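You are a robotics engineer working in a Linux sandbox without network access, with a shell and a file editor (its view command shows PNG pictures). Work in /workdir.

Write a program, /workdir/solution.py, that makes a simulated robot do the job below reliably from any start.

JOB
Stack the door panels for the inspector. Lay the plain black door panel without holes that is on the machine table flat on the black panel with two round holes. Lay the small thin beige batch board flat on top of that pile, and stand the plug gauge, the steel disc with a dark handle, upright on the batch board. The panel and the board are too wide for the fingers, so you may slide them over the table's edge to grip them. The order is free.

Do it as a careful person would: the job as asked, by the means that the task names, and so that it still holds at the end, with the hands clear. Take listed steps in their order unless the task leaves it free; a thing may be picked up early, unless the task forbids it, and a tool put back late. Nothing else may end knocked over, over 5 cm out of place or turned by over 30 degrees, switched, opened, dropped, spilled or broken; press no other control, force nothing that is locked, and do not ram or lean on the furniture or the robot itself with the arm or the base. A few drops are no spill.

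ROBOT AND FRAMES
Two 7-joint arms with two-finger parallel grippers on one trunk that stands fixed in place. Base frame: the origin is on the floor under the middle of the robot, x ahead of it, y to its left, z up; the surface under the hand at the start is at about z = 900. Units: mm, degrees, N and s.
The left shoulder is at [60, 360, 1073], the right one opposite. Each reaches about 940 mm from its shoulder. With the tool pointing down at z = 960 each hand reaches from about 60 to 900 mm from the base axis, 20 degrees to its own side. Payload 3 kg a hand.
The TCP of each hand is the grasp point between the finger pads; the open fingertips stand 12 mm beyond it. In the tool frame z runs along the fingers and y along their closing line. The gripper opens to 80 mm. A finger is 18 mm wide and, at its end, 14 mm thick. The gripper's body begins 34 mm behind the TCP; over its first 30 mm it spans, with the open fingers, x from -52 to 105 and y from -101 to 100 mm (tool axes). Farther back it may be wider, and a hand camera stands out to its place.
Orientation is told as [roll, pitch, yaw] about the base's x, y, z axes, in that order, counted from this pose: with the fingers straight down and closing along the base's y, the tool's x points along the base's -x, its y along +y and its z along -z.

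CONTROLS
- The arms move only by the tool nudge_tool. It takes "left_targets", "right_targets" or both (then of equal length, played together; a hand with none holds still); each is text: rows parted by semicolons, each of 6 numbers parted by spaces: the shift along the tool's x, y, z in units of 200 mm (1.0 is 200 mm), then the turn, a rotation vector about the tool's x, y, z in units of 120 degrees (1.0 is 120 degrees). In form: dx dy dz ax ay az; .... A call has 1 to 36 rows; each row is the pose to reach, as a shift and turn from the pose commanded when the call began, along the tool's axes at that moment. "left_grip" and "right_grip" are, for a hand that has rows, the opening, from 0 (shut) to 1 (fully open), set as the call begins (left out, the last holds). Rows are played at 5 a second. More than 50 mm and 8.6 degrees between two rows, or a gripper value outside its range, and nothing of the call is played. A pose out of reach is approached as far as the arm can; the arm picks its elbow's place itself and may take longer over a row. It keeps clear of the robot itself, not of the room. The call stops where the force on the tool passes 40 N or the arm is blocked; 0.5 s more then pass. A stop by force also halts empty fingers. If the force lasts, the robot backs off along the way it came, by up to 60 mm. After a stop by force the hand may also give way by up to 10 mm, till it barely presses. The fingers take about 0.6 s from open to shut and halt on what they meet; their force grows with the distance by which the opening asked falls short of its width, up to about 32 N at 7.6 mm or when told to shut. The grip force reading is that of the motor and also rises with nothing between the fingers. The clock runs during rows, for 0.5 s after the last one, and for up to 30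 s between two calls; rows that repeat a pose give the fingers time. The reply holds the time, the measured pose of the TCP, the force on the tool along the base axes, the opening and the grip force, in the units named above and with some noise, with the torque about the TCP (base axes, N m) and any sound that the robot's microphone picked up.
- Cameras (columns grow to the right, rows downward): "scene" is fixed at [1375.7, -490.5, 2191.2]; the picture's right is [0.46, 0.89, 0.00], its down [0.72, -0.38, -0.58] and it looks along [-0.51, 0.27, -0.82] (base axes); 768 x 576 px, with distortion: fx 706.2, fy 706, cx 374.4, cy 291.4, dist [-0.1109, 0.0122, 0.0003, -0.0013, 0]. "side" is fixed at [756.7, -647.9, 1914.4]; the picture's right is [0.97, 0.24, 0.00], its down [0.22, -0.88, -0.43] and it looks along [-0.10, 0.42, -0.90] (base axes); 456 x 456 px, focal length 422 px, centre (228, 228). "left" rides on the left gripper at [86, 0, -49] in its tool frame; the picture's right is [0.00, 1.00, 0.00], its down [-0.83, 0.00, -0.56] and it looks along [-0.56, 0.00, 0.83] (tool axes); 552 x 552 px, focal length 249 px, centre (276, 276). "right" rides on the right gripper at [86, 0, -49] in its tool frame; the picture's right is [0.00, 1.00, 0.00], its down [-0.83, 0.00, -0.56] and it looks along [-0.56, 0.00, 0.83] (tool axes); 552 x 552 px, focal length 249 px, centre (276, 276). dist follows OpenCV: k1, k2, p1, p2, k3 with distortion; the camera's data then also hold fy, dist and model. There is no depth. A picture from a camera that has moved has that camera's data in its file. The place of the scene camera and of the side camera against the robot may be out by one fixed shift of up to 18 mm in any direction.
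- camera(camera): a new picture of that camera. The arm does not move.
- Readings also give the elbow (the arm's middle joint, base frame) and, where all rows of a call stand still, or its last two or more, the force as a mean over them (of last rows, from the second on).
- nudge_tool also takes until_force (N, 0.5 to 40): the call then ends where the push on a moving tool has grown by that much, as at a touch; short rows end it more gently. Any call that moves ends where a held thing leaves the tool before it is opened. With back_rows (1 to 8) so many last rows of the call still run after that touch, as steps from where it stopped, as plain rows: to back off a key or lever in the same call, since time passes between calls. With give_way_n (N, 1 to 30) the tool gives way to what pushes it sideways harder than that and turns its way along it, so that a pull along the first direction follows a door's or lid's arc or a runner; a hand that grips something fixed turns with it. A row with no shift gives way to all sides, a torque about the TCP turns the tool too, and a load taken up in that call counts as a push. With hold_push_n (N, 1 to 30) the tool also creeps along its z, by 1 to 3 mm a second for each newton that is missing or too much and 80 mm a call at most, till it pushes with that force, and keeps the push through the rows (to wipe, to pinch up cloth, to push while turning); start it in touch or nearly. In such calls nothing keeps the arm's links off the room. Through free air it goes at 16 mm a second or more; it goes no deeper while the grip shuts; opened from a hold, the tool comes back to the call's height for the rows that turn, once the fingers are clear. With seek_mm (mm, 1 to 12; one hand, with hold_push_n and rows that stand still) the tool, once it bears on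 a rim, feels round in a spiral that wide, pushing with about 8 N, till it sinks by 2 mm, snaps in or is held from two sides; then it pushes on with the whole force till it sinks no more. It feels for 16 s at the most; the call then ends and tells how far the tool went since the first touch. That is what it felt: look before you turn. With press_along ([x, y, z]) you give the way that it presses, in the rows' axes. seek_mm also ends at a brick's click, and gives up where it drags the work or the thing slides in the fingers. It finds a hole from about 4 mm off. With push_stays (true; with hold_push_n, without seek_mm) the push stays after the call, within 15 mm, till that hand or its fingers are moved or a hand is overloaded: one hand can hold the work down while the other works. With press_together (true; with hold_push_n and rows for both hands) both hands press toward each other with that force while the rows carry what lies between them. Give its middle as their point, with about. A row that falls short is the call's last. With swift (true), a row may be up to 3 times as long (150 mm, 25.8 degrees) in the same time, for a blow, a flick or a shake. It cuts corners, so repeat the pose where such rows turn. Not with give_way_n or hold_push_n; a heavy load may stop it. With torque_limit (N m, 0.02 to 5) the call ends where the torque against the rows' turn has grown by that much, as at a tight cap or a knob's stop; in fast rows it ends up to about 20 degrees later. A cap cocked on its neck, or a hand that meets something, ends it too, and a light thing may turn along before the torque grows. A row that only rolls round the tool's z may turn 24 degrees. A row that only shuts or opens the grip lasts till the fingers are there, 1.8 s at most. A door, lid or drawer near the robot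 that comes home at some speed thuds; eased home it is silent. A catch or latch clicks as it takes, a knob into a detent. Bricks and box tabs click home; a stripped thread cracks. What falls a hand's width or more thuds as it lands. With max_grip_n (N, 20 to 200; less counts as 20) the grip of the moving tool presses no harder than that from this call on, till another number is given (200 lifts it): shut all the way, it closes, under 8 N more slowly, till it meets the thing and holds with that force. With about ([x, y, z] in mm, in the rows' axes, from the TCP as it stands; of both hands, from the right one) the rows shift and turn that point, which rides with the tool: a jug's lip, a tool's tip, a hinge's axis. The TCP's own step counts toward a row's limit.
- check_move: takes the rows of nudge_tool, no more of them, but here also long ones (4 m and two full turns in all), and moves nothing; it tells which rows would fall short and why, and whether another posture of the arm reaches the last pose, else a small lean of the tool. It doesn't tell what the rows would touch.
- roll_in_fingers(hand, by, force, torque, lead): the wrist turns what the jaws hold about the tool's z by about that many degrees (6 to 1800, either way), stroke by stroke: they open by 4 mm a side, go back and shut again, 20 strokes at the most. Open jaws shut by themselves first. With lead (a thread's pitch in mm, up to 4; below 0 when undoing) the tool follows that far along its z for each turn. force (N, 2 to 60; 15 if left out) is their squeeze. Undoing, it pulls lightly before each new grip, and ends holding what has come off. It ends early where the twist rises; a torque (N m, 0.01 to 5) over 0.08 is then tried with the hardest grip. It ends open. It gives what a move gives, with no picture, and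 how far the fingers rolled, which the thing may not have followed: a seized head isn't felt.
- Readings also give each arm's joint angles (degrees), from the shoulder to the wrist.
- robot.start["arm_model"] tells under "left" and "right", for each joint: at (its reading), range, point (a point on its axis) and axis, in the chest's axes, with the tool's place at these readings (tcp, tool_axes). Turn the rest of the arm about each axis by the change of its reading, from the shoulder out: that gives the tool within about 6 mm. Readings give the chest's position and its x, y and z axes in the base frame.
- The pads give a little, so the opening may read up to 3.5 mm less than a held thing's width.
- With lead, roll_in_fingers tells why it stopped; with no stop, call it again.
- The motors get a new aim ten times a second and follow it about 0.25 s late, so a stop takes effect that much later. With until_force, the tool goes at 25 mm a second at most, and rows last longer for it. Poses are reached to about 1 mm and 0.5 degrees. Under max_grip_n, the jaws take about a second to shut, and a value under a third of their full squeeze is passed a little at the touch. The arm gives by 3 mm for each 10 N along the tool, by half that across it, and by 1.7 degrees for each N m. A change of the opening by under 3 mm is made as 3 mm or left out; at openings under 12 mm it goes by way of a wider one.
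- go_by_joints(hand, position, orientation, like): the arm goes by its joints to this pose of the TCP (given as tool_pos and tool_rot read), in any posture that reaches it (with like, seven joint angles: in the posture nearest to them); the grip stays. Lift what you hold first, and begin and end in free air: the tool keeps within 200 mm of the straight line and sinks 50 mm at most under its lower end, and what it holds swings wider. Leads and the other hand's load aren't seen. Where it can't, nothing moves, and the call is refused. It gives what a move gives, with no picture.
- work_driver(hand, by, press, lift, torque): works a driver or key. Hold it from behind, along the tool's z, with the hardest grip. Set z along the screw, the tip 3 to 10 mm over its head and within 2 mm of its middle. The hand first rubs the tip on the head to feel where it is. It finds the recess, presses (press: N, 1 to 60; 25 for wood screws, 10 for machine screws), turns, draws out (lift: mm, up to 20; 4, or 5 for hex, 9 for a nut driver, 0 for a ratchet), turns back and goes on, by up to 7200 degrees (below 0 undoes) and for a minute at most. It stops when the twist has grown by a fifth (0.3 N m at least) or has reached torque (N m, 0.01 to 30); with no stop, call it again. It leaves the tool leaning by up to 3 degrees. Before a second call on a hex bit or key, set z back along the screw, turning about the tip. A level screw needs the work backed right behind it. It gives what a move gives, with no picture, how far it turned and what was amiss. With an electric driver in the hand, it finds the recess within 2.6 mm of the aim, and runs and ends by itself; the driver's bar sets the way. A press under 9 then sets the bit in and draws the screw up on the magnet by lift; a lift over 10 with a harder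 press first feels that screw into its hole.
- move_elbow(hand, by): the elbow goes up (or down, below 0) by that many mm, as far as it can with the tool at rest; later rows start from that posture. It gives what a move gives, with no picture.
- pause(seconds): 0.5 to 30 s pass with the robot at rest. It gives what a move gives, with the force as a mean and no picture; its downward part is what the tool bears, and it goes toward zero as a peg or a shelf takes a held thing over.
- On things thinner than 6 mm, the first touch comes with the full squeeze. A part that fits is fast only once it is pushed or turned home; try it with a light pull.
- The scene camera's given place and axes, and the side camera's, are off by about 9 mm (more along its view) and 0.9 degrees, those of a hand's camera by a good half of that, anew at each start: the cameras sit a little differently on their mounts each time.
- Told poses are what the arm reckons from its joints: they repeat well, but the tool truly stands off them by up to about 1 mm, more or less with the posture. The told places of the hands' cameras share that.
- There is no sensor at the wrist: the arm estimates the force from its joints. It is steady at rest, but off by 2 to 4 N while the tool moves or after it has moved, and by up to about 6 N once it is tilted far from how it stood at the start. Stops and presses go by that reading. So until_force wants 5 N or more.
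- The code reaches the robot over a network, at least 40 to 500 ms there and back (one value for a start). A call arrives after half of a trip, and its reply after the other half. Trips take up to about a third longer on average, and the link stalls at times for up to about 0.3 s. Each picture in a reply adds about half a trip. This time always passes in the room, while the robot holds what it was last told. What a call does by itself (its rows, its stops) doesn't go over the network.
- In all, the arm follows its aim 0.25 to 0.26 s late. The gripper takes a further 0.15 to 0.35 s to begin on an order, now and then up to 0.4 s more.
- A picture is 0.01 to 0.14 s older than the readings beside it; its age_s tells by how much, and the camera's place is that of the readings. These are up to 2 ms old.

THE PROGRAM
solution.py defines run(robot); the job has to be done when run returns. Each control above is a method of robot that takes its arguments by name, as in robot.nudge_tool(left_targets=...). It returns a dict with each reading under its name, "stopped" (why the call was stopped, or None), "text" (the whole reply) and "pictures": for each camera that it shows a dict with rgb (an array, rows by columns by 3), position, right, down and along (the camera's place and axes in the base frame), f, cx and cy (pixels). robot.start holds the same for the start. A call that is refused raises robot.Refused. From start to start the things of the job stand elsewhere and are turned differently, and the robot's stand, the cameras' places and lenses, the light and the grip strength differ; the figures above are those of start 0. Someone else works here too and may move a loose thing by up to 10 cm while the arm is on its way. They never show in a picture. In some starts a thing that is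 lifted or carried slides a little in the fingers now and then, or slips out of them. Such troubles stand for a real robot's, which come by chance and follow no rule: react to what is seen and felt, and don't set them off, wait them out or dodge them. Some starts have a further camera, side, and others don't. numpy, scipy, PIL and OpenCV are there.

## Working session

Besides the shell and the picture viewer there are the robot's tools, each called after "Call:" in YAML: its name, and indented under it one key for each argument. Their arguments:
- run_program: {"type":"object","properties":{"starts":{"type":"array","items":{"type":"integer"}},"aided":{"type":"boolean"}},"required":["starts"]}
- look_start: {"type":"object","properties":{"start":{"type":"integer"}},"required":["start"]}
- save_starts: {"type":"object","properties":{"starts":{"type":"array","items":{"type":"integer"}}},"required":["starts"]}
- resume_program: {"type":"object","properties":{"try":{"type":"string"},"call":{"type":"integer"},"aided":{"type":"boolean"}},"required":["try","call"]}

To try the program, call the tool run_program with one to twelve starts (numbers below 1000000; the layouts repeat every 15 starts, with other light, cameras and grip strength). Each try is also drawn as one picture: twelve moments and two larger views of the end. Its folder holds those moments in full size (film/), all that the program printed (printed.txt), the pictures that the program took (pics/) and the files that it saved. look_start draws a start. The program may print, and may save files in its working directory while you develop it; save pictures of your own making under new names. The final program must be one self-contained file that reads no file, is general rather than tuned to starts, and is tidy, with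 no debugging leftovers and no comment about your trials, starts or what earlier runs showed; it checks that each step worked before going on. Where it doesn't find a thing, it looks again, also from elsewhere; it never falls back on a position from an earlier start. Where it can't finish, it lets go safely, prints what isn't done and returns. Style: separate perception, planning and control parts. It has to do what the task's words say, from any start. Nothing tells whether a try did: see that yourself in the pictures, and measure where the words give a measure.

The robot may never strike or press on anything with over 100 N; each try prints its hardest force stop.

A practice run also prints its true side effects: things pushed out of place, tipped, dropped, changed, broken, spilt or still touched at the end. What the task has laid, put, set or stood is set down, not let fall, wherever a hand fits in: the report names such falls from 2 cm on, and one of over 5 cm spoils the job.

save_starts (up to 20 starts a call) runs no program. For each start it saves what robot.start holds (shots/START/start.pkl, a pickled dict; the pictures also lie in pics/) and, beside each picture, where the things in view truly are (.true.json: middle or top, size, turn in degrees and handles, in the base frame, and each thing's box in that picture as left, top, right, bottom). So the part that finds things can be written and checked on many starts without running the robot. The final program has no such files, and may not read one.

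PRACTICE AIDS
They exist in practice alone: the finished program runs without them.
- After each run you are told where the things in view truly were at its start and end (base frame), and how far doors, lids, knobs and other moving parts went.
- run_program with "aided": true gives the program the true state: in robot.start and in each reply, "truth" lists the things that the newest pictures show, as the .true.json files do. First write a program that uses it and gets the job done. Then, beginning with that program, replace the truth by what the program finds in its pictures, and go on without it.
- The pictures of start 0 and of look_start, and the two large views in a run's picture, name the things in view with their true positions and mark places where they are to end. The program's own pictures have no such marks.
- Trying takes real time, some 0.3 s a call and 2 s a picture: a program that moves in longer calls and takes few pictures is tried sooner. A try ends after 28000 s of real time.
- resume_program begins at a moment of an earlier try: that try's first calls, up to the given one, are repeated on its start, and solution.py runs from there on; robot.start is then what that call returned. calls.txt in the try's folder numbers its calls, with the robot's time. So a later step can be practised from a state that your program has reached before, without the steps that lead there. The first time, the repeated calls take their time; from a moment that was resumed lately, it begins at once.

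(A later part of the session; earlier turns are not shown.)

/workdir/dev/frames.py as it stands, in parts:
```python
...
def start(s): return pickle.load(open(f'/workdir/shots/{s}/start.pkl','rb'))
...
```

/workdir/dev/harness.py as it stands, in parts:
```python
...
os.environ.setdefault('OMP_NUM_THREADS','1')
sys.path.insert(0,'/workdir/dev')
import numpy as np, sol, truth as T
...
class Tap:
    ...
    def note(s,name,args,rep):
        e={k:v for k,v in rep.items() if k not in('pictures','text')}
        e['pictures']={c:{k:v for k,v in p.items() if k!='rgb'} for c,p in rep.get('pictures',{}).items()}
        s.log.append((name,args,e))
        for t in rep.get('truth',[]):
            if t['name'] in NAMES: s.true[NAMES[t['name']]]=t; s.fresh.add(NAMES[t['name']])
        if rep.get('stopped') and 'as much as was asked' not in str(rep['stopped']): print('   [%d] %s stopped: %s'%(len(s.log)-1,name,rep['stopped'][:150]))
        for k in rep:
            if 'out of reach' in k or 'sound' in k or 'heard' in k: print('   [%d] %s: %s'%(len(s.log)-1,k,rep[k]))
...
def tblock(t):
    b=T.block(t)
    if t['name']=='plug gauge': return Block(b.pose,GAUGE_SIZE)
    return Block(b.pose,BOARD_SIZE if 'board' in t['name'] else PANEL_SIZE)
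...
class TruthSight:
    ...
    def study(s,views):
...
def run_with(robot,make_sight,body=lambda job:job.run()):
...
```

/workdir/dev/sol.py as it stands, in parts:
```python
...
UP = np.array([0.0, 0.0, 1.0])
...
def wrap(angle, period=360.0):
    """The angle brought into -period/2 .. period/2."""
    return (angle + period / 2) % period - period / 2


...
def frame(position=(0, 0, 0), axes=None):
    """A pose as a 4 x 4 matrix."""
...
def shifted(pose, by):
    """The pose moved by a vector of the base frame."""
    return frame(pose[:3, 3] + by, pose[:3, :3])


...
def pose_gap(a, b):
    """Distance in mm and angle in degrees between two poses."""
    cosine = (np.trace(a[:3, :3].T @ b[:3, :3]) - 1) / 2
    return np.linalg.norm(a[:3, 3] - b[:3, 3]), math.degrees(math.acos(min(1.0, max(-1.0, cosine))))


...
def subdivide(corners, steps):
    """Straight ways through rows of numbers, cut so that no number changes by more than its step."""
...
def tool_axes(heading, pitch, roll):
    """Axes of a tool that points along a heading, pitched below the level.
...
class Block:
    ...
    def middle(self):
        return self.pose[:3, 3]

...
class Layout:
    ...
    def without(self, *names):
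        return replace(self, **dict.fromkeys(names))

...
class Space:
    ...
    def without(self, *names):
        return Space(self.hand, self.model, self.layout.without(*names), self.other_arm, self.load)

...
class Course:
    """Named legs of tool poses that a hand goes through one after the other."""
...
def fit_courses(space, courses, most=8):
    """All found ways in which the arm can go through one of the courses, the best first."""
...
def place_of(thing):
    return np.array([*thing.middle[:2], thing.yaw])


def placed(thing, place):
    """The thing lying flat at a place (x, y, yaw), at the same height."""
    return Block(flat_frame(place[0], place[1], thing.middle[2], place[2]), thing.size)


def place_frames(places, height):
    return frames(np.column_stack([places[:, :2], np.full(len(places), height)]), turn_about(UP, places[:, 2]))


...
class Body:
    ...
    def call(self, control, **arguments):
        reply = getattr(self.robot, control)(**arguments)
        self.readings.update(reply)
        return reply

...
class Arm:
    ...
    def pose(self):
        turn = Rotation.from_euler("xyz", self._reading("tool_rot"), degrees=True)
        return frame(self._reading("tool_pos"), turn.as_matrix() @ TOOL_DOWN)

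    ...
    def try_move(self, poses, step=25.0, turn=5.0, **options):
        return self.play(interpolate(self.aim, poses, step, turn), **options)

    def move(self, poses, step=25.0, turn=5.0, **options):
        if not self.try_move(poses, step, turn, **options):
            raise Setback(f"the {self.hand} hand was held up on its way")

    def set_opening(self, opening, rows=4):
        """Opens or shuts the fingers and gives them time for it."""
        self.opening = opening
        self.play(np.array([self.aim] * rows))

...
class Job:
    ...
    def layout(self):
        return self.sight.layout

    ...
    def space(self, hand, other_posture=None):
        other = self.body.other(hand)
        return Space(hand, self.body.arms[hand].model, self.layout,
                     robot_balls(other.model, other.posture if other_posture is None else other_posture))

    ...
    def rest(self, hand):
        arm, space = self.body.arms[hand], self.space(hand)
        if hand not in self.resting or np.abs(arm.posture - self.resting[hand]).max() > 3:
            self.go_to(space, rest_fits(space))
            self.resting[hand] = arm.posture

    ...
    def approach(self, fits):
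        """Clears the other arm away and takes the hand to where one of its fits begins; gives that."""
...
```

```bash
cd /workdir
cat > solution.py <<'EOF'
import sys
sys.path.insert(0, '/workdir/dev')
from harness import *
def body(job):
    job.sight.study(job.body.robot.start["pictures"])
    job.rest('left')
    arm=job.body.arms['right']
    def seen():
        rep=job.body.call('camera',camera='right'); new=tblock(job.body.robot.true['bored']); job.sight.layout=replace(job.layout,bored=new); return new
    for off,grip in ((0.9,44),(0.3,44),(0.9,0),(-0.5,47)):
      for spot,shift,turn in [('end',(-30,-40),25),('end',(30,40),-25),('side',(-30,-50),20),('side',(30,50),-20)]:
        b=job.layout.bored; b=placed(b,(*b.middle[:2],wrap(b.yaw,180)))
        pt,head=((-155,0),90) if spot=='end' else ((-50,87.5),0)
        hold=frame((*pt,6.6+12),tool_axes(head,90,0))
        way=place_frames(subdivide([place_of(b),place_of(b)+(*shift,turn)],(10,10,2)),909)@hold
        c=Course({"hover":[shifted(way[0],30*UP)],"slide":list(way)},0,80)
        sp=job.space('right'); fits=fit_courses(sp.without('bored'),[c])
        if not fits: print('no fit'); continue
        job.approach(fits)
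        arm.move([shifted(way[0],4*UP)],step=5); ok=arm.try_move([shifted(way[0],-2*UP)],step=.8); z=arm.pose[2,3]-way[0][2,3]
        arm.move([shifted(way[0],(z+off)*UP)]); z1=arm.pose[2,3]-way[0][2,3]
        arm.set_opening(60); arm.set_opening(grip,rows=6); w=arm.width
        stops=0; rest=[shifted(p,(z+off)*UP) for p in way[1:]]
        while not arm.try_move(rest,step=10,turn=2) and stops<4 and arm.width>48:
            stops+=1; k=int(np.argmin([pose_gap(arm.pose,p)[0]+2*pose_gap(arm.pose,p)[1] for p in rest])); rest=rest[k:]
        w2=arm.width; z2=arm.pose[2,3]-way[0][2,3]
        arm.set_opening(70); arm.try_move([shifted(arm.aim,30*UP)],step=5)
        new=seen()
        print('off',off,grip,spot,shift,turn,ok,'stops',stops,'z %.1f %.1f %.1f w'%(z,z1,z2),w,w2,'moved',np.round(new.middle-b.middle)[:2],wrap(new.yaw-b.yaw,180))
    job.rest('right')
def run(robot): run_with(robot,TruthSight,body)
EOF
```

```text
(no output)
```

Call:
run_program:
  starts: [14]
  aided: true

```text
start 14: the program ran to its end; ended at 366 s after 223 calls; force stops 17, the hardest at 40 N; side effects: none; picture: runs/021_start14/film.png
truly, at the start (base frame, mm): door panel middle [476.0, 319.0, 909.0], turned -24.0 degrees; bored door panel middle [720.0, -277.0, 909.0], turned 179.0 degrees; batch board middle [413.0, -411.0, 903.0], turned 67.0 degrees; plug gauge middle [602.0, 8.0, 938.0], turned 39.0 degrees; second cup bit middle [496.0, 309.0, 1102.0], turned to 0.0 degrees (shut 0.0, open 360.0); second boring head middle [494.0, 309.0, 1290.0], slid to -0.0 (shut 0.0, open 192.0); second depth wheel middle [449.0, 309.0, 1398.0], turned to 180.0 degrees (shut 0.0, open 180.0); emergency stop button middle [883.0, -520.0, 1090.0], slid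 to 0.0 (shut 0.0, open 12.0)
truly, at the end (base frame, mm): door panel middle [476.0, 319.0, 909.0], turned -24.0 degrees; bored door panel middle [716.0, -281.0, 909.0], turned 175.0 degrees; batch board middle [413.0, -411.0, 903.0], turned 67.0 degrees; plug gauge middle [602.0, 8.0, 938.0], turned 39.0 degrees
truly, parts that move: second cup bit turns from 0 (shut) to 360 (open) degrees: 0 at the start, 0 to 0 on the way, 0 at the end; second boring head slides from 0 (shut) to 192 (open) mm: -0 at the start, -0 to -0 on the way, -0 at the end; second depth wheel turns from 0 (shut) to 180 (open) degrees: 180 at the start, 180 to 180 on the way, 180 at the end; emergency stop button slides from 0 (shut) to 12 (open) mm: 0 at the start, 0 to 0 on the way, 0 at the end; first boring head slides from 0 (shut) to 192 (open) mm: -0 at the start, -0 to -0 on the way, -0 at the end; drill head switch turns from 0 (shut) to 90 (open) degrees: 0 at the start, 0 to 0 on the way, 0 at the end; second head switch turns from 0 (shut) to 90 (open) degrees: 90 at the start, 90 to 90 on the way, 90 at the end; first head switch turns from 0 (shut) to 90 (open) degrees: 90 at the start, 90 to 90 on the way, 90 at the end
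END calls 224 real 312 steps 0 setbacks 0
```

```bash
cd /workdir; cut -c1-150 $(ls -d runs/*_start14 | tail -1)/notes.txt
```

```text
layout 14
off 0.9 44 end (-30, -40) 25 True stops 0 z -0.5 0.3 -0.2 w 49.8 49.9 moved [-30. -40.] 24.0
off 0.9 44 end (30, 40) -25 True stops 0 z -0.4 0.4 -0.6 w 49.9 49.9 moved [30. 42.] -25.0
off 0.9 44 side (-30, -50) 20 True stops 0 z -0.5 0.3 -0.5 w 49.4 49.4 moved [-29. -50.] 20.0
   [57] nudge_tool stopped: stopped in row 4 (right hand): the force on the tool passed its limit at 40 N (the readings are from after the stop); the 
off 0.9 44 side (30, 50) -20 True stops 1 z -0.6 0.4 -0.2 w 49.4 49.5 moved [27. 50.] -20.0
   [71] nudge_tool stopped: stopped in row 6 (right hand): the force on the tool passed its limit at 40 N (the readings are from after the stop); the 
   [72] nudge_tool stopped: stopped in row 7 (right hand): the force on the tool passed its limit at 40 N (the readings are from after the stop); the 
off 0.3 44 end (-30, -40) 25 True stops 2 z -0.4 -0.3 -0.5 w 49.9 49.9 moved [-30. -40.] 25.0
off 0.3 44 end (30, 40) -25 True stops 0 z -0.6 -0.5 -0.3 w 49.8 49.9 moved [30. 41.] -24.0
   [95] nudge_tool stopped: stopped in row 10 (right hand): the force on the tool passed its limit at 40 N (the readings are from after the stop); the
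off 0.3 44 side (-30, -50) 20 True stops 1 z -0.4 -0.2 -0.3 w 49.4 49.4 moved [-27. -49.] 20.0
   [103] nudge_tool stopped: stopped in row 8 (right hand): the force on the tool passed its limit at 40 N (the readings are from after the stop); the
   [107] nudge_tool stopped: stopped in row 6 (right hand): the force on the tool passed its limit at 40 N (the readings are from after the stop); the
   [109] nudge_tool stopped: stopped in row 1 (right hand): the force on the tool passed its limit at 40 N (the readings are from after the stop); the
off 0.3 44 side (30, 50) -20 False stops 1 z -0.2 -0.1 -0.3 w 49.4 49.4 moved [28. 49.] -20.0
   [119] nudge_tool stopped: stopped in row 8 (right hand): the force on the tool passed its limit at 40 N (the readings are from after the stop); the
   [120] nudge_tool stopped: stopped in row 4 (right hand): the force on the tool passed its limit at 40 N (the readings are from after the stop); the
off 0.9 0 end (-30, -40) 25 True stops 2 z -0.6 0.3 -0.1 w 49.8 49.8 moved [-30. -39.] 24.0
   [132] nudge_tool stopped: stopped in row 13 (right hand): the force on the tool passed its limit at 40 N (the readings are from after the stop); th
   [133] nudge_tool stopped: stopped in row 3 (right hand): the force on the tool passed its limit at 40 N (the readings are from after the stop); the
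off 0.9 0 end (30, 40) -25 True stops 2 z -0.6 0.6 -0.5 w 49.8 49.9 moved [30. 39.] -25.0
off 0.9 0 side (-30, -50) 20 True stops 0 z -0.2 0.4 0.0 w 49.3 49.4 moved [-28. -50.] 20.0
off 0.9 0 side (30, 50) -20 True stops 0 z -0.6 0.4 -0.2 w 49.3 49.4 moved [27. 50.] -20.0
off -0.5 47 end (-30, -40) 25 True stops 0 z -0.6 -0.5 -0.6 w 49.9 50.5 moved [-28. -44.] 22.0
   [183] nudge_tool stopped: stopped in row 8 (right hand): the force on the tool passed its limit at 40 N (the readings are from after the stop); the
   [184] nudge_tool stopped: stopped in row 8 (right hand): the force on the tool passed its limit at 40 N (the readings are from after the stop); the
off -0.5 47 end (30, 40) -25 True stops 2 z -0.6 -0.6 -0.4 w 49.9 49.9 moved [29. 38.] -25.0
   [197] nudge_tool stopped: stopped in row 1 (right hand): the force on the tool passed its limit at 40 N (the readings are from after the stop); the
off -0.5 47 side (-30, -50) 20 True stops 0 z -0.5 -0.5 -0.6 w 60.4 49.4 moved [-30. -50.] 20.0
   [207] nudge_tool stopped: stopped in row 8 (right hand): the force on the tool passed its limit at 40 N (the readings are from after the stop); the
   [211] nudge_tool stopped: stopped in row 7 (right hand): the force on the tool passed its limit at 40 N (the readings are from after the stop); the
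   [212] nudge_tool stopped: stopped in row 6 (right hand): the force on the tool passed its limit at 40 N (the readings are from after the stop); the
off -0.5 47 side (30, 50) -20 False stops 2 z -0.7 -0.5 -0.6 w 49.4 49.4 moved [27. 49.] -20.0
```

```bash
cd /workdir && ls -la . parts dev && wc -l parts/* dev/*.py && cat build.py
```

```text
.:
total 52
drwxr-xr-x  9 agent agent 4096 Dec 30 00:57 .
drwxr-xr-x 22 root  root  4096 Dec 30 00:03 ..
-rw-r--r--  1 agent agent  330 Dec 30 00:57 build.py
drwxr-xr-x  3 agent agent 4096 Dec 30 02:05 dev
drwxr-xr-x  2 agent agent 4096 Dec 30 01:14 out
drwxr-xr-x  2 agent agent 4096 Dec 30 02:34 parts
drwxr-xr-x  2 agent agent 4096 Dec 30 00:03 pics
drwxr-xr-x 30 agent agent 4096 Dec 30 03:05 runs
drwxr-xr-x 37 agent agent 4096 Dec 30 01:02 shots
-rw-r--r--  1 agent agent 1963 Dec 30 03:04 solution.py
drwxr-xr-x  3 agent agent 4096 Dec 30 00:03 start0

dev:
total 156
drwxr-xr-x 3 agent agent  4096 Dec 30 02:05 .
drwxr-xr-x 9 agent agent  4096 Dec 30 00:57 ..
drwxr-xr-x 2 agent agent  4096 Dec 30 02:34 __pycache__
-rw-r--r-- 1 agent agent   956 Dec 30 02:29 dbg1.py
-rw-r--r-- 1 agent agent  1390 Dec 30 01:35 dbg_carry.py
-rw-r--r-- 1 agent agent  1121 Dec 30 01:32 dbg_grid.py
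-rw-r--r-- 1 agent agent  1673 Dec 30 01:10 feas.py
-rw-r--r-- 1 agent agent  1680 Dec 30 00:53 frames.py
-rw-r--r-- 1 agent agent  3731 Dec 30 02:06 harness.py
-rw-r--r-- 1 agent agent   834 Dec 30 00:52 kin0.py
-rw-r--r-- 1 agent agent   881 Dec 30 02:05 logview.py
-rw-r--r-- 1 agent agent  1117 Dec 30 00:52 null1.py
-rw-r--r-- 1 agent agent  1302 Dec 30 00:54 overlay.py
-rw-r--r-- 1 agent agent  2581 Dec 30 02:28 plantest.py
-rw-r--r-- 1 agent agent   382 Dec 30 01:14 sheets.py
-rw-r--r-- 1 agent agent 88306 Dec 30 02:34 sol.py
-rw-r--r-- 1 agent agent   577 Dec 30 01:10 truth.py
-rw-r--r-- 1 agent agent  2746 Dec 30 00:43 xp.py

parts:
total 116
drwxr-xr-x 2 agent agent  4096 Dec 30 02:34 .
drwxr-xr-x 9 agent agent  4096 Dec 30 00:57 ..
-rw-r--r-- 1 agent agent   420 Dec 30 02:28 00_head.py
-rw-r--r-- 1 agent agent  5527 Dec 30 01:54 10_geometry.py
-rw-r--r-- 1 agent agent 10381 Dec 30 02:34 20_robot_model.py
-rw-r--r-- 1 agent agent  2962 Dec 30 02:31 30_workplace.py
-rw-r--r-- 1 agent agent  9313 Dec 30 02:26 50_space.py
-rw-r--r-- 1 agent agent 11793 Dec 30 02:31 52_motion.py
-rw-r--r-- 1 agent agent 25486 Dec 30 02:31 54_skills.py
-rw-r--r-- 1 agent agent  1429 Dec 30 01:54 56_looks.py
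-rw-r--r-- 1 agent agent  7320 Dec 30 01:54 70_control.py
-rw-r--r-- 1 agent agent  3698 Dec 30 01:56 72_handling.py
-rw-r--r-- 1 agent agent  9959 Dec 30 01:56 80_job.py
    13 parts/00_head.py
   166 parts/10_geometry.py
   182 parts/20_robot_model.py
    70 parts/30_workplace.py
   184 parts/50_space.py
   235 parts/52_motion.py
   480 parts/54_skills.py
    22 parts/56_looks.py
   159 parts/70_control.py
    75 parts/72_handling.py
   213 parts/80_job.py
    18 dev/dbg1.py
    21 dev/dbg_carry.py
    20 dev/dbg_grid.py
    33 dev/feas.py
    29 dev/frames.py
    62 dev/harness.py
    17 dev/kin0.py
    13 dev/logview.py
    21 dev/null1.py
    24 dev/overlay.py
    37 dev/plantest.py
     9 dev/sheets.py
  1817 dev/sol.py
    10 dev/truth.py
    52 dev/xp.py
  3982 total
import glob,sys
def source(upto='99'):
    return '\n\n'.join(open(f).read().rstrip('\n')+'\n' for f in sorted(glob.glob('/workdir/parts/*.py')) if f.split('/')[-1][:2]<=upto)
if __name__=='__main__':
    s=source(); open('/workdir/dev/sol.py','w').write(s)
    if 'lib' not in sys.argv: open('/workdir/solution.py','w').write(s)
```

```bash
cd /workdir && cat parts/00_head.py parts/10_geometry.py parts/20_robot_model.py
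```

```text
"""Stack two door panels, a batch board and a plug gauge on a boring machine's table."""

import itertools
import math
from contextlib import contextmanager
from dataclasses import dataclass, field, replace
from functools import cached_property, partial

import cv2
import numpy as np
from scipy import ndimage, optimize, spatial
from scipy.sparse import csgraph, csr_matrix
from scipy.spatial.transform import Rotation
# ======================================================================================
# Geometry
# ======================================================================================

UP = np.array([0.0, 0.0, 1.0])
TOOL_DOWN = np.diag([-1.0, 1.0, -1.0])


def unit(v):
    v = np.asarray(v, float)
    return v / np.linalg.norm(v, axis=-1, keepdims=True)


def wrap(angle, period=360.0):
    """The angle brought into -period/2 .. period/2."""
    return (angle + period / 2) % period - period / 2


def heading_vector(heading):
    return np.array([math.cos(math.radians(heading)), math.sin(math.radians(heading)), 0.0])


def heading_of(v):
    return math.degrees(math.atan2(v[1], v[0]))


def dot(a, b):
    return (a * b).sum(-1)


def leading(flags):
    """How many of the flags are true before the first that is not."""
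    return len(flags) if np.all(flags) else int(np.argmin(flags))


def cross_matrix(v):
    return np.array([[0, -v[2], v[1]], [v[2], 0, -v[0]], [-v[1], v[0], 0]])


def turn_about(axis, degrees):
    """The rotation about a unit axis by one angle, or one for each of many."""
    cross, angle = cross_matrix(axis), np.radians(degrees)[..., None, None]
    return np.eye(3) + np.sin(angle) * cross + (1 - np.cos(angle)) * (cross @ cross)


def frame(position=(0, 0, 0), axes=None):
    """A pose as a 4 x 4 matrix."""
    pose = np.eye(4)
    pose[:3, 3] = position
    if axes is not None:
        pose[:3, :3] = axes
    return pose


def frames(positions, axes):
    poses = np.tile(np.eye(4), (len(positions), 1, 1))
    poses[:, :3, 3], poses[:, :3, :3] = positions, axes
    return poses


def flat_frame(x, y, z, yaw):
    return frame((x, y, z), turn_about(UP, yaw))


def inverse(pose):
    return frame(-pose[:3, :3].T @ pose[:3, 3], pose[:3, :3].T)


def apply(pose, points):
    return np.asarray(points, float) @ pose[:3, :3].T + pose[:3, 3]


def shifted(pose, by):
    """The pose moved by a vector of the base frame."""
    return frame(pose[:3, 3] + by, pose[:3, :3])


def backed_off(pose, distance):
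    """The tool pose drawn back along the fingers."""
    return shifted(pose, -distance * pose[:3, 2])


def pose_gap(a, b):
    """Distance in mm and angle in degrees between two poses."""
    cosine = (np.trace(a[:3, :3].T @ b[:3, :3]) - 1) / 2
    return np.linalg.norm(a[:3, 3] - b[:3, 3]), math.degrees(math.acos(min(1.0, max(-1.0, cosine))))


def interpolate(start, poses, step=40.0, turn=7.0):
    """Straight ways from start through the poses, cut into short steps (start left out)."""
    steps = []
    for end in poses:
        distance, angle = pose_gap(start, end)
        count = max(1, math.ceil(max(distance / step, angle / turn) - 1e-6))
        shares = np.arange(1, count + 1)[:, None] / count
        twist = Rotation.from_matrix(start[:3, :3].T @ end[:3, :3]).as_rotvec()
        steps.append(frames(start[:3, 3] + shares * (end[:3, 3] - start[:3, 3]),
                            start[:3, :3] @ Rotation.from_rotvec(shares * twist).as_matrix()))
        start = end
    return np.concatenate(steps)


def subdivide(corners, steps):
    """Straight ways through rows of numbers, cut so that no number changes by more than its step."""
    corners = np.asarray(corners, float)
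    parts = [corners[:1]]
    for start, end in itertools.pairwise(corners):
        count = max(1, math.ceil(np.max(np.abs(end - start) / steps)))
        parts.append(np.linspace(start, end, count + 1)[1:])
    return np.concatenate(parts)


def tool_axes(heading, pitch, roll):
    """Axes of a tool that points along a heading, pitched below the level.

    With roll 0 the fingers close level and the hand camera is on the underside; with roll
    90 or -90 one finger is above the other.
    """
    ahead = heading_vector(heading)
    z = ahead * math.cos(math.radians(pitch)) - UP * math.sin(math.radians(pitch))
    y = turn_about(z, roll) @ heading_vector(heading + 90)
    return np.column_stack([cross_matrix(y) @ z, y, z])


@dataclass(frozen=True)
class Block:
    """A box given by the pose of its middle and its size."""
    pose: np.ndarray
    size: tuple

    @staticmethod
    def spanning(pose, x, y, z):
        """The box that spans these ranges along the axes of a pose."""
        low, high = np.array([x, y, z], float).T
        return Block(pose @ frame((low + high) / 2), tuple(high - low))

    @property
    def middle(self):
        return self.pose[:3, 3]

    @property
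    def yaw(self):
        return heading_of(self.pose[:3, 0])

    @property
    def top(self):
        return self.middle[2] + self.size[2] / 2

    def outline(self, grow=0.0):
        """The corners of the top face, counter-clockwise."""
        x, y, z = np.array(self.size) / 2 + [grow, grow, 0]
        return apply(self.pose, [(x, y, z), (-x, y, z), (-x, -y, z), (x, -y, z)])

    def covers(self, point, margin=0.0):
        """Whether a point lies over or under the box, at least margin inside its outline."""
        local = apply(inverse(self.pose), point)
        return np.all(np.abs(local[..., :2]) <= np.array(self.size[:2]) / 2 - margin, axis=-1)

    def gap_to(self, other):
        """A lower bound of the level distance between two flat boxes (below 0: they overlap)."""
        gaps = []
        for a, b in ((self, other), (other, self)):
            corners = apply(inverse(a.pose), b.outline())[:, :2]
            half = np.array(a.size[:2]) / 2
            gaps += [*(corners.min(0) - half), *(-half - corners.max(0))]
        return max(gaps)
# ======================================================================================
# Model of the robot: kinematics and shape
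# ======================================================================================

HANDS = ("left", "right")
FINGERTIP = 12.0            # the fingertips stand this far beyond the TCP
FINGER_THICKNESS = 14.0
PALM = 34.0                 # the gripper's body begins this far behind the TCP
FULL_OPENING = 80.0
HAND_CAMERA = frame((86, 0, -49), np.array([[0, 1, 0], [-0.829, 0, -0.559], [-0.559, 0, 0.829]]).T)

# Balls that fill the right arm (the left is its mirror image): link, place from the shoulder
# with all joints at zero, radius.
ARM_BALLS = np.array([
    (1, 0, -70, 0, 60), (1, 0, -30, -50, 60), (1, 0, 0, -120, 60),
    (2, 0, 70, 0, 60), (2, 0, 0, 0, 62), (2, 0, 30, 60, 60), (2, 0, 0, 125, 60), (2, 0, 0, 180, 58),
    (3, 0, 0, 225, 60), (3, 35, 25, 270, 58), (3, 82, 58, 316, 55), (3, 82, 10, 316, 55),
    (4, 82, -58, 316, 55), (4, 40, -25, 365, 58), (4, 0, 0, 412, 58),
    (5, 0, 0, 470, 58), (5, 0, 35, 515, 52), (5, 0, 70, 560, 42), (5, 0, 85, 605, 40),
    (5, 0, 90, 650, 42), (5, 0, 75, 700, 54),
    (6, 0, 0, 700, 54), (6, -45, 0, 700, 52), (6, -88, 0, 660, 50), (6, -88, 0, 710, 50),
    (7, -88, 0, 760, 48), (7, -88, 0, 790, 46)], float)

# Balls that fill the gripper's body and its camera: place in the tool frame, radius.
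HAND_BALLS = np.array(
    [(x, y, -46, 13) for x in (-10, 10) for y in (-89, -60, -30, 0, 30, 60, 89)]
    + [(0, y, -75, 30) for y in (-73, -37, 0, 37, 73)]
    + [(0, -62, -118, 28), (0, 62, -118, 28), (-32, 0, -68, 28), (50, 0, -72, 24), (86, 0, -56, 30)], float)

# Balls that hold the wrist, on the tool's axis, with some room to spare.
WRIST_BALLS = np.array([(0, 0, -117, 56), (0, 0, -147, 58), (0, 0, -197, 60), (0, 0, -247, 60)], float)

# Balls that fill one finger: x, distance from the pad's face, z in the tool frame, radius.
FINGER_BALLS = np.array([(-3, 7, 5, 7.5), (3, 7, 5, 7.5), (0, 9, -8, 10), (0, 15, -24, 12)], float)

# The stand that carries the arms, and its mast: ranges of x, y and z in the base frame.
STAND = [((-230, 155), (-495, 495), (680, 742)),
         ((-235, -155), (-40, 40), (740, 1500)), ((-280, -60), (-130, 130), (1470, 1750)),
         ((-95, 135), (270, 450), (740, 830)), ((-95, 135), (-450, -270), (740, 830)),
         ((-10, 130), (290, 430), (830, 900)), ((-10, 130), (-430, -290), (830, 900))]


def turned(axis, angles, vectors):
    """Vectors turned about one axis, each by its own angle in radians."""
    along = dot(vectors, axis)[..., None] * axis
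    return (along + np.cos(angles)[..., None] * (vectors - along)
            + np.sin(angles)[..., None] * (vectors @ cross_matrix(axis).T))


def angle_about(axis, start, end):
    """The turn about an axis that takes one vector to the other."""
    return np.arctan2(dot(start @ cross_matrix(axis).T, end),
                      dot(start, end) - dot(start, axis) * dot(end, axis))


def angles_for(axis, vector, direction, wanted):
    """The two turns of a vector that give it the wanted part along a direction (NaN if none)."""
    fixed = dot(vector, axis) * dot(direction, axis)
    cosine, sine = dot(vector, direction) - fixed, dot(vector @ cross_matrix(axis).T, direction)
    with np.errstate(invalid="ignore", divide="ignore"):
        spread = np.arccos((wanted - fixed) / np.hypot(cosine, sine))
    return np.arctan2(sine, cosine) + np.array([spread, -spread])


class ArmModel:
    """Kinematics of one arm; every method works on many postures at once."""

    def __init__(self, description, chest):
        self.low, self.high = np.array(description["range"], float).T
        points = apply(chest, description["point"])
        axes = unit(np.array(description["axis"]) @ chest[:3, :3].T)
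        tool = chest @ frame(description["tcp"],
                             Rotation.from_matrix(np.array(description["tool_axes"]).T).as_matrix())
        self._set_joints(points, axes, tool)
        links = self.links(-np.array([description["at"]], float))[0]
        self._set_joints(np.array([apply(link, p) for link, p in zip(links, points)]),
                         np.array([link[:3, :3] @ a for link, a in zip(links, axes)]), links[6] @ tool)
        self.shoulder, self.elbow, self.wrist = self.points[[1, 3, 5]]
        self.ball_links = ARM_BALLS[:, 0].astype(int) - 1
        mirror = (1, -np.sign(self.shoulder[1]), 1)
        self.ball_places = np.column_stack([ARM_BALLS[:, 1:4] * mirror + self.shoulder,
                                            np.ones(len(ARM_BALLS))])

    def _set_joints(self, points, axes, tool):
        self.points, self.axes, self.tool_at_zero = points, axes, tool
        self._twists = np.zeros((7, 4, 4))
        for twist, point, axis in zip(self._twists, points, axes):
            twist[:3, :3] = cross_matrix(axis)
            twist[:3, 3] = -np.cross(axis, point)
        self._twists_squared = self._twists @ self._twists

    def links(self, postures):
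        """How each link has moved from where it is with all joints at zero."""
        angles = np.radians(postures)[..., None, None]
        links = np.eye(4) + np.sin(angles) * self._twists + (1 - np.cos(angles)) * self._twists_squared
        for joint in range(1, 7):
            links[:, joint] = links[:, joint - 1] @ links[:, joint]
        return links

    def tools(self, postures):
        return self.links(postures)[:, 6] @ self.tool_at_zero

    def tool(self, posture):
        return self.tools(np.array([posture], float))[0]

    def balls(self, postures):
        """The middles of the arm's balls and the tool's pose."""
        links = self.links(postures)
        middles = np.einsum("nbij,bj->nbi", links[:, self.ball_links, :3], self.ball_places)
        return middles, links[:, 6] @ self.tool_at_zero

    def limit_margin(self, postures):
        return np.minimum(postures - self.low, self.high - postures).min(-1)

    def solve(self, goals, spacing=8.0, margin=6.0):
        """All postures that reach the goal poses, with the last joint stepped through its range.

        Gives the number of the goal that each posture reaches, and the postures.
        """
        axis = self.axes
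        lasts = np.radians(np.arange(self.low[6] + margin, self.high[6] - margin, spacing))[:, None, None]
        undone = np.eye(4) - np.sin(lasts) * self._twists[6] + (1 - np.cos(lasts)) * self._twists_squared[6]
        link = ((goals @ inverse(self.tool_at_zero))[:, None] @ undone).reshape(-1, 4, 4)
        source = np.arange(len(link))
        joints = np.zeros((len(link), 7))
        joints[:, 6] = np.tile(lasts.ravel(), len(goals))

        def branch(joint, angles):
            """Keeps those of the two angles of each posture that the joint can take."""
            angles = self._into_range(joint, angles)
            side, kept = np.nonzero(np.abs(np.degrees(angles) - (self.low[joint] + self.high[joint]) / 2)
                                    < (self.high[joint] - self.low[joint]) / 2 - margin)
            branched = joints[kept]
            branched[:, joint] = angles[side, kept]
            return source[kept], branched, kept

        upper, fore = self.shoulder - self.elbow, self.wrist - self.elbow
        reach = link[:, :3, :3] @ self.wrist + link[:, :3, 3] - self.shoulder
        source, joints, _ = branch(3, angles_for(axis[3], fore, upper,
                                                 (upper @ upper + fore @ fore - dot(reach, reach)) / 2))
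        from_hand = -np.einsum("nij,ni->nj", link[source, :3, :3], reach[source])
        from_forearm = turned(axis[3], -joints[:, 3], upper) - fore
        source, joints, kept = branch(5, angles_for(axis[5], from_hand, axis[4], from_forearm @ axis[4]))
        joints[:, 4] = angle_about(axis[4], turned(axis[5], joints[:, 5], from_hand[kept]), from_forearm[kept])
        ball = np.array([axis[2], axis[1]])[:, None]
        for joint in (3, 4, 5):
            ball = turned(axis[joint], -joints[:, joint], ball)
        along, across = np.einsum("nij,knj->kni", link[source, :3, :3], ball)
        source, joints, kept = branch(1, angles_for(axis[1], axis[2], axis[0], along @ axis[0]))
        joints[:, 0] = angle_about(axis[0], turned(axis[1], joints[:, 1], axis[2]), along[kept])
        joints[:, 2] = angle_about(axis[2], axis[1], turned(axis[1], -joints[:, 1],
                                                            turned(axis[0], -joints[:, 0], across[kept])))
        postures = np.degrees(self._into_range(slice(None), joints))
        inside = self.limit_margin(postures) >= margin - 1e-6
        return source[inside] // len(lasts), postures[inside]

    def _into_range(self, joint, angles):
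        middle = np.radians(self.low[joint] + self.high[joint]) / 2
        return middle + wrap(angles - middle, 2 * math.pi)

    def track(self, postures, goals):
        """The postures after a short step to the goal poses, and the strain of that step.

        Like the arm's controller, this moves the joints as little as it can. The strain is the
        most that a joint turns for 40 mm or 7 degrees of the tool, and infinite if it falls behind.
        """
        before, sizes = postures, []
        for _ in range(3):
            links = self.links(postures)
            tools = links[:, 6] @ self.tool_at_zero
            axes = np.einsum("njab,jb->nja", links[:, :, :3, :3], self.axes)
            points = np.einsum("njab,jb->nja", links[:, :, :3, :3], self.points) + links[:, :, :3, 3]
            jacobian = np.concatenate([np.cross(axes, tools[:, None, :3, 3] - points) / 1000, axes], axis=2)
            turn = goals[..., :3, :3] @ tools[:, :3, :3].transpose(0, 2, 1)
            error = np.concatenate([(goals[..., :3, 3] - tools[:, :3, 3]) / 1000,
                                    (turn[:, [2, 0, 1], [1, 2, 0]] - turn[:, [1, 2, 0], [2, 0, 1]]) / 2], axis=1)
            square = jacobian.transpose(0, 2, 1) @ jacobian + 1e-4 * np.eye(6)
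            motion = (jacobian @ np.linalg.solve(square, error[..., None]))[..., 0]
            postures = postures + np.clip(np.degrees(motion), -40, 40)
            sizes.append(np.linalg.norm(error / np.repeat([0.04, 0.12], 3), axis=1))
        strain = np.abs(postures - before).max(1) / np.maximum(sizes[0], 0.3)
        return postures, np.where(sizes[-1] < 0.05, strain, np.inf)
```

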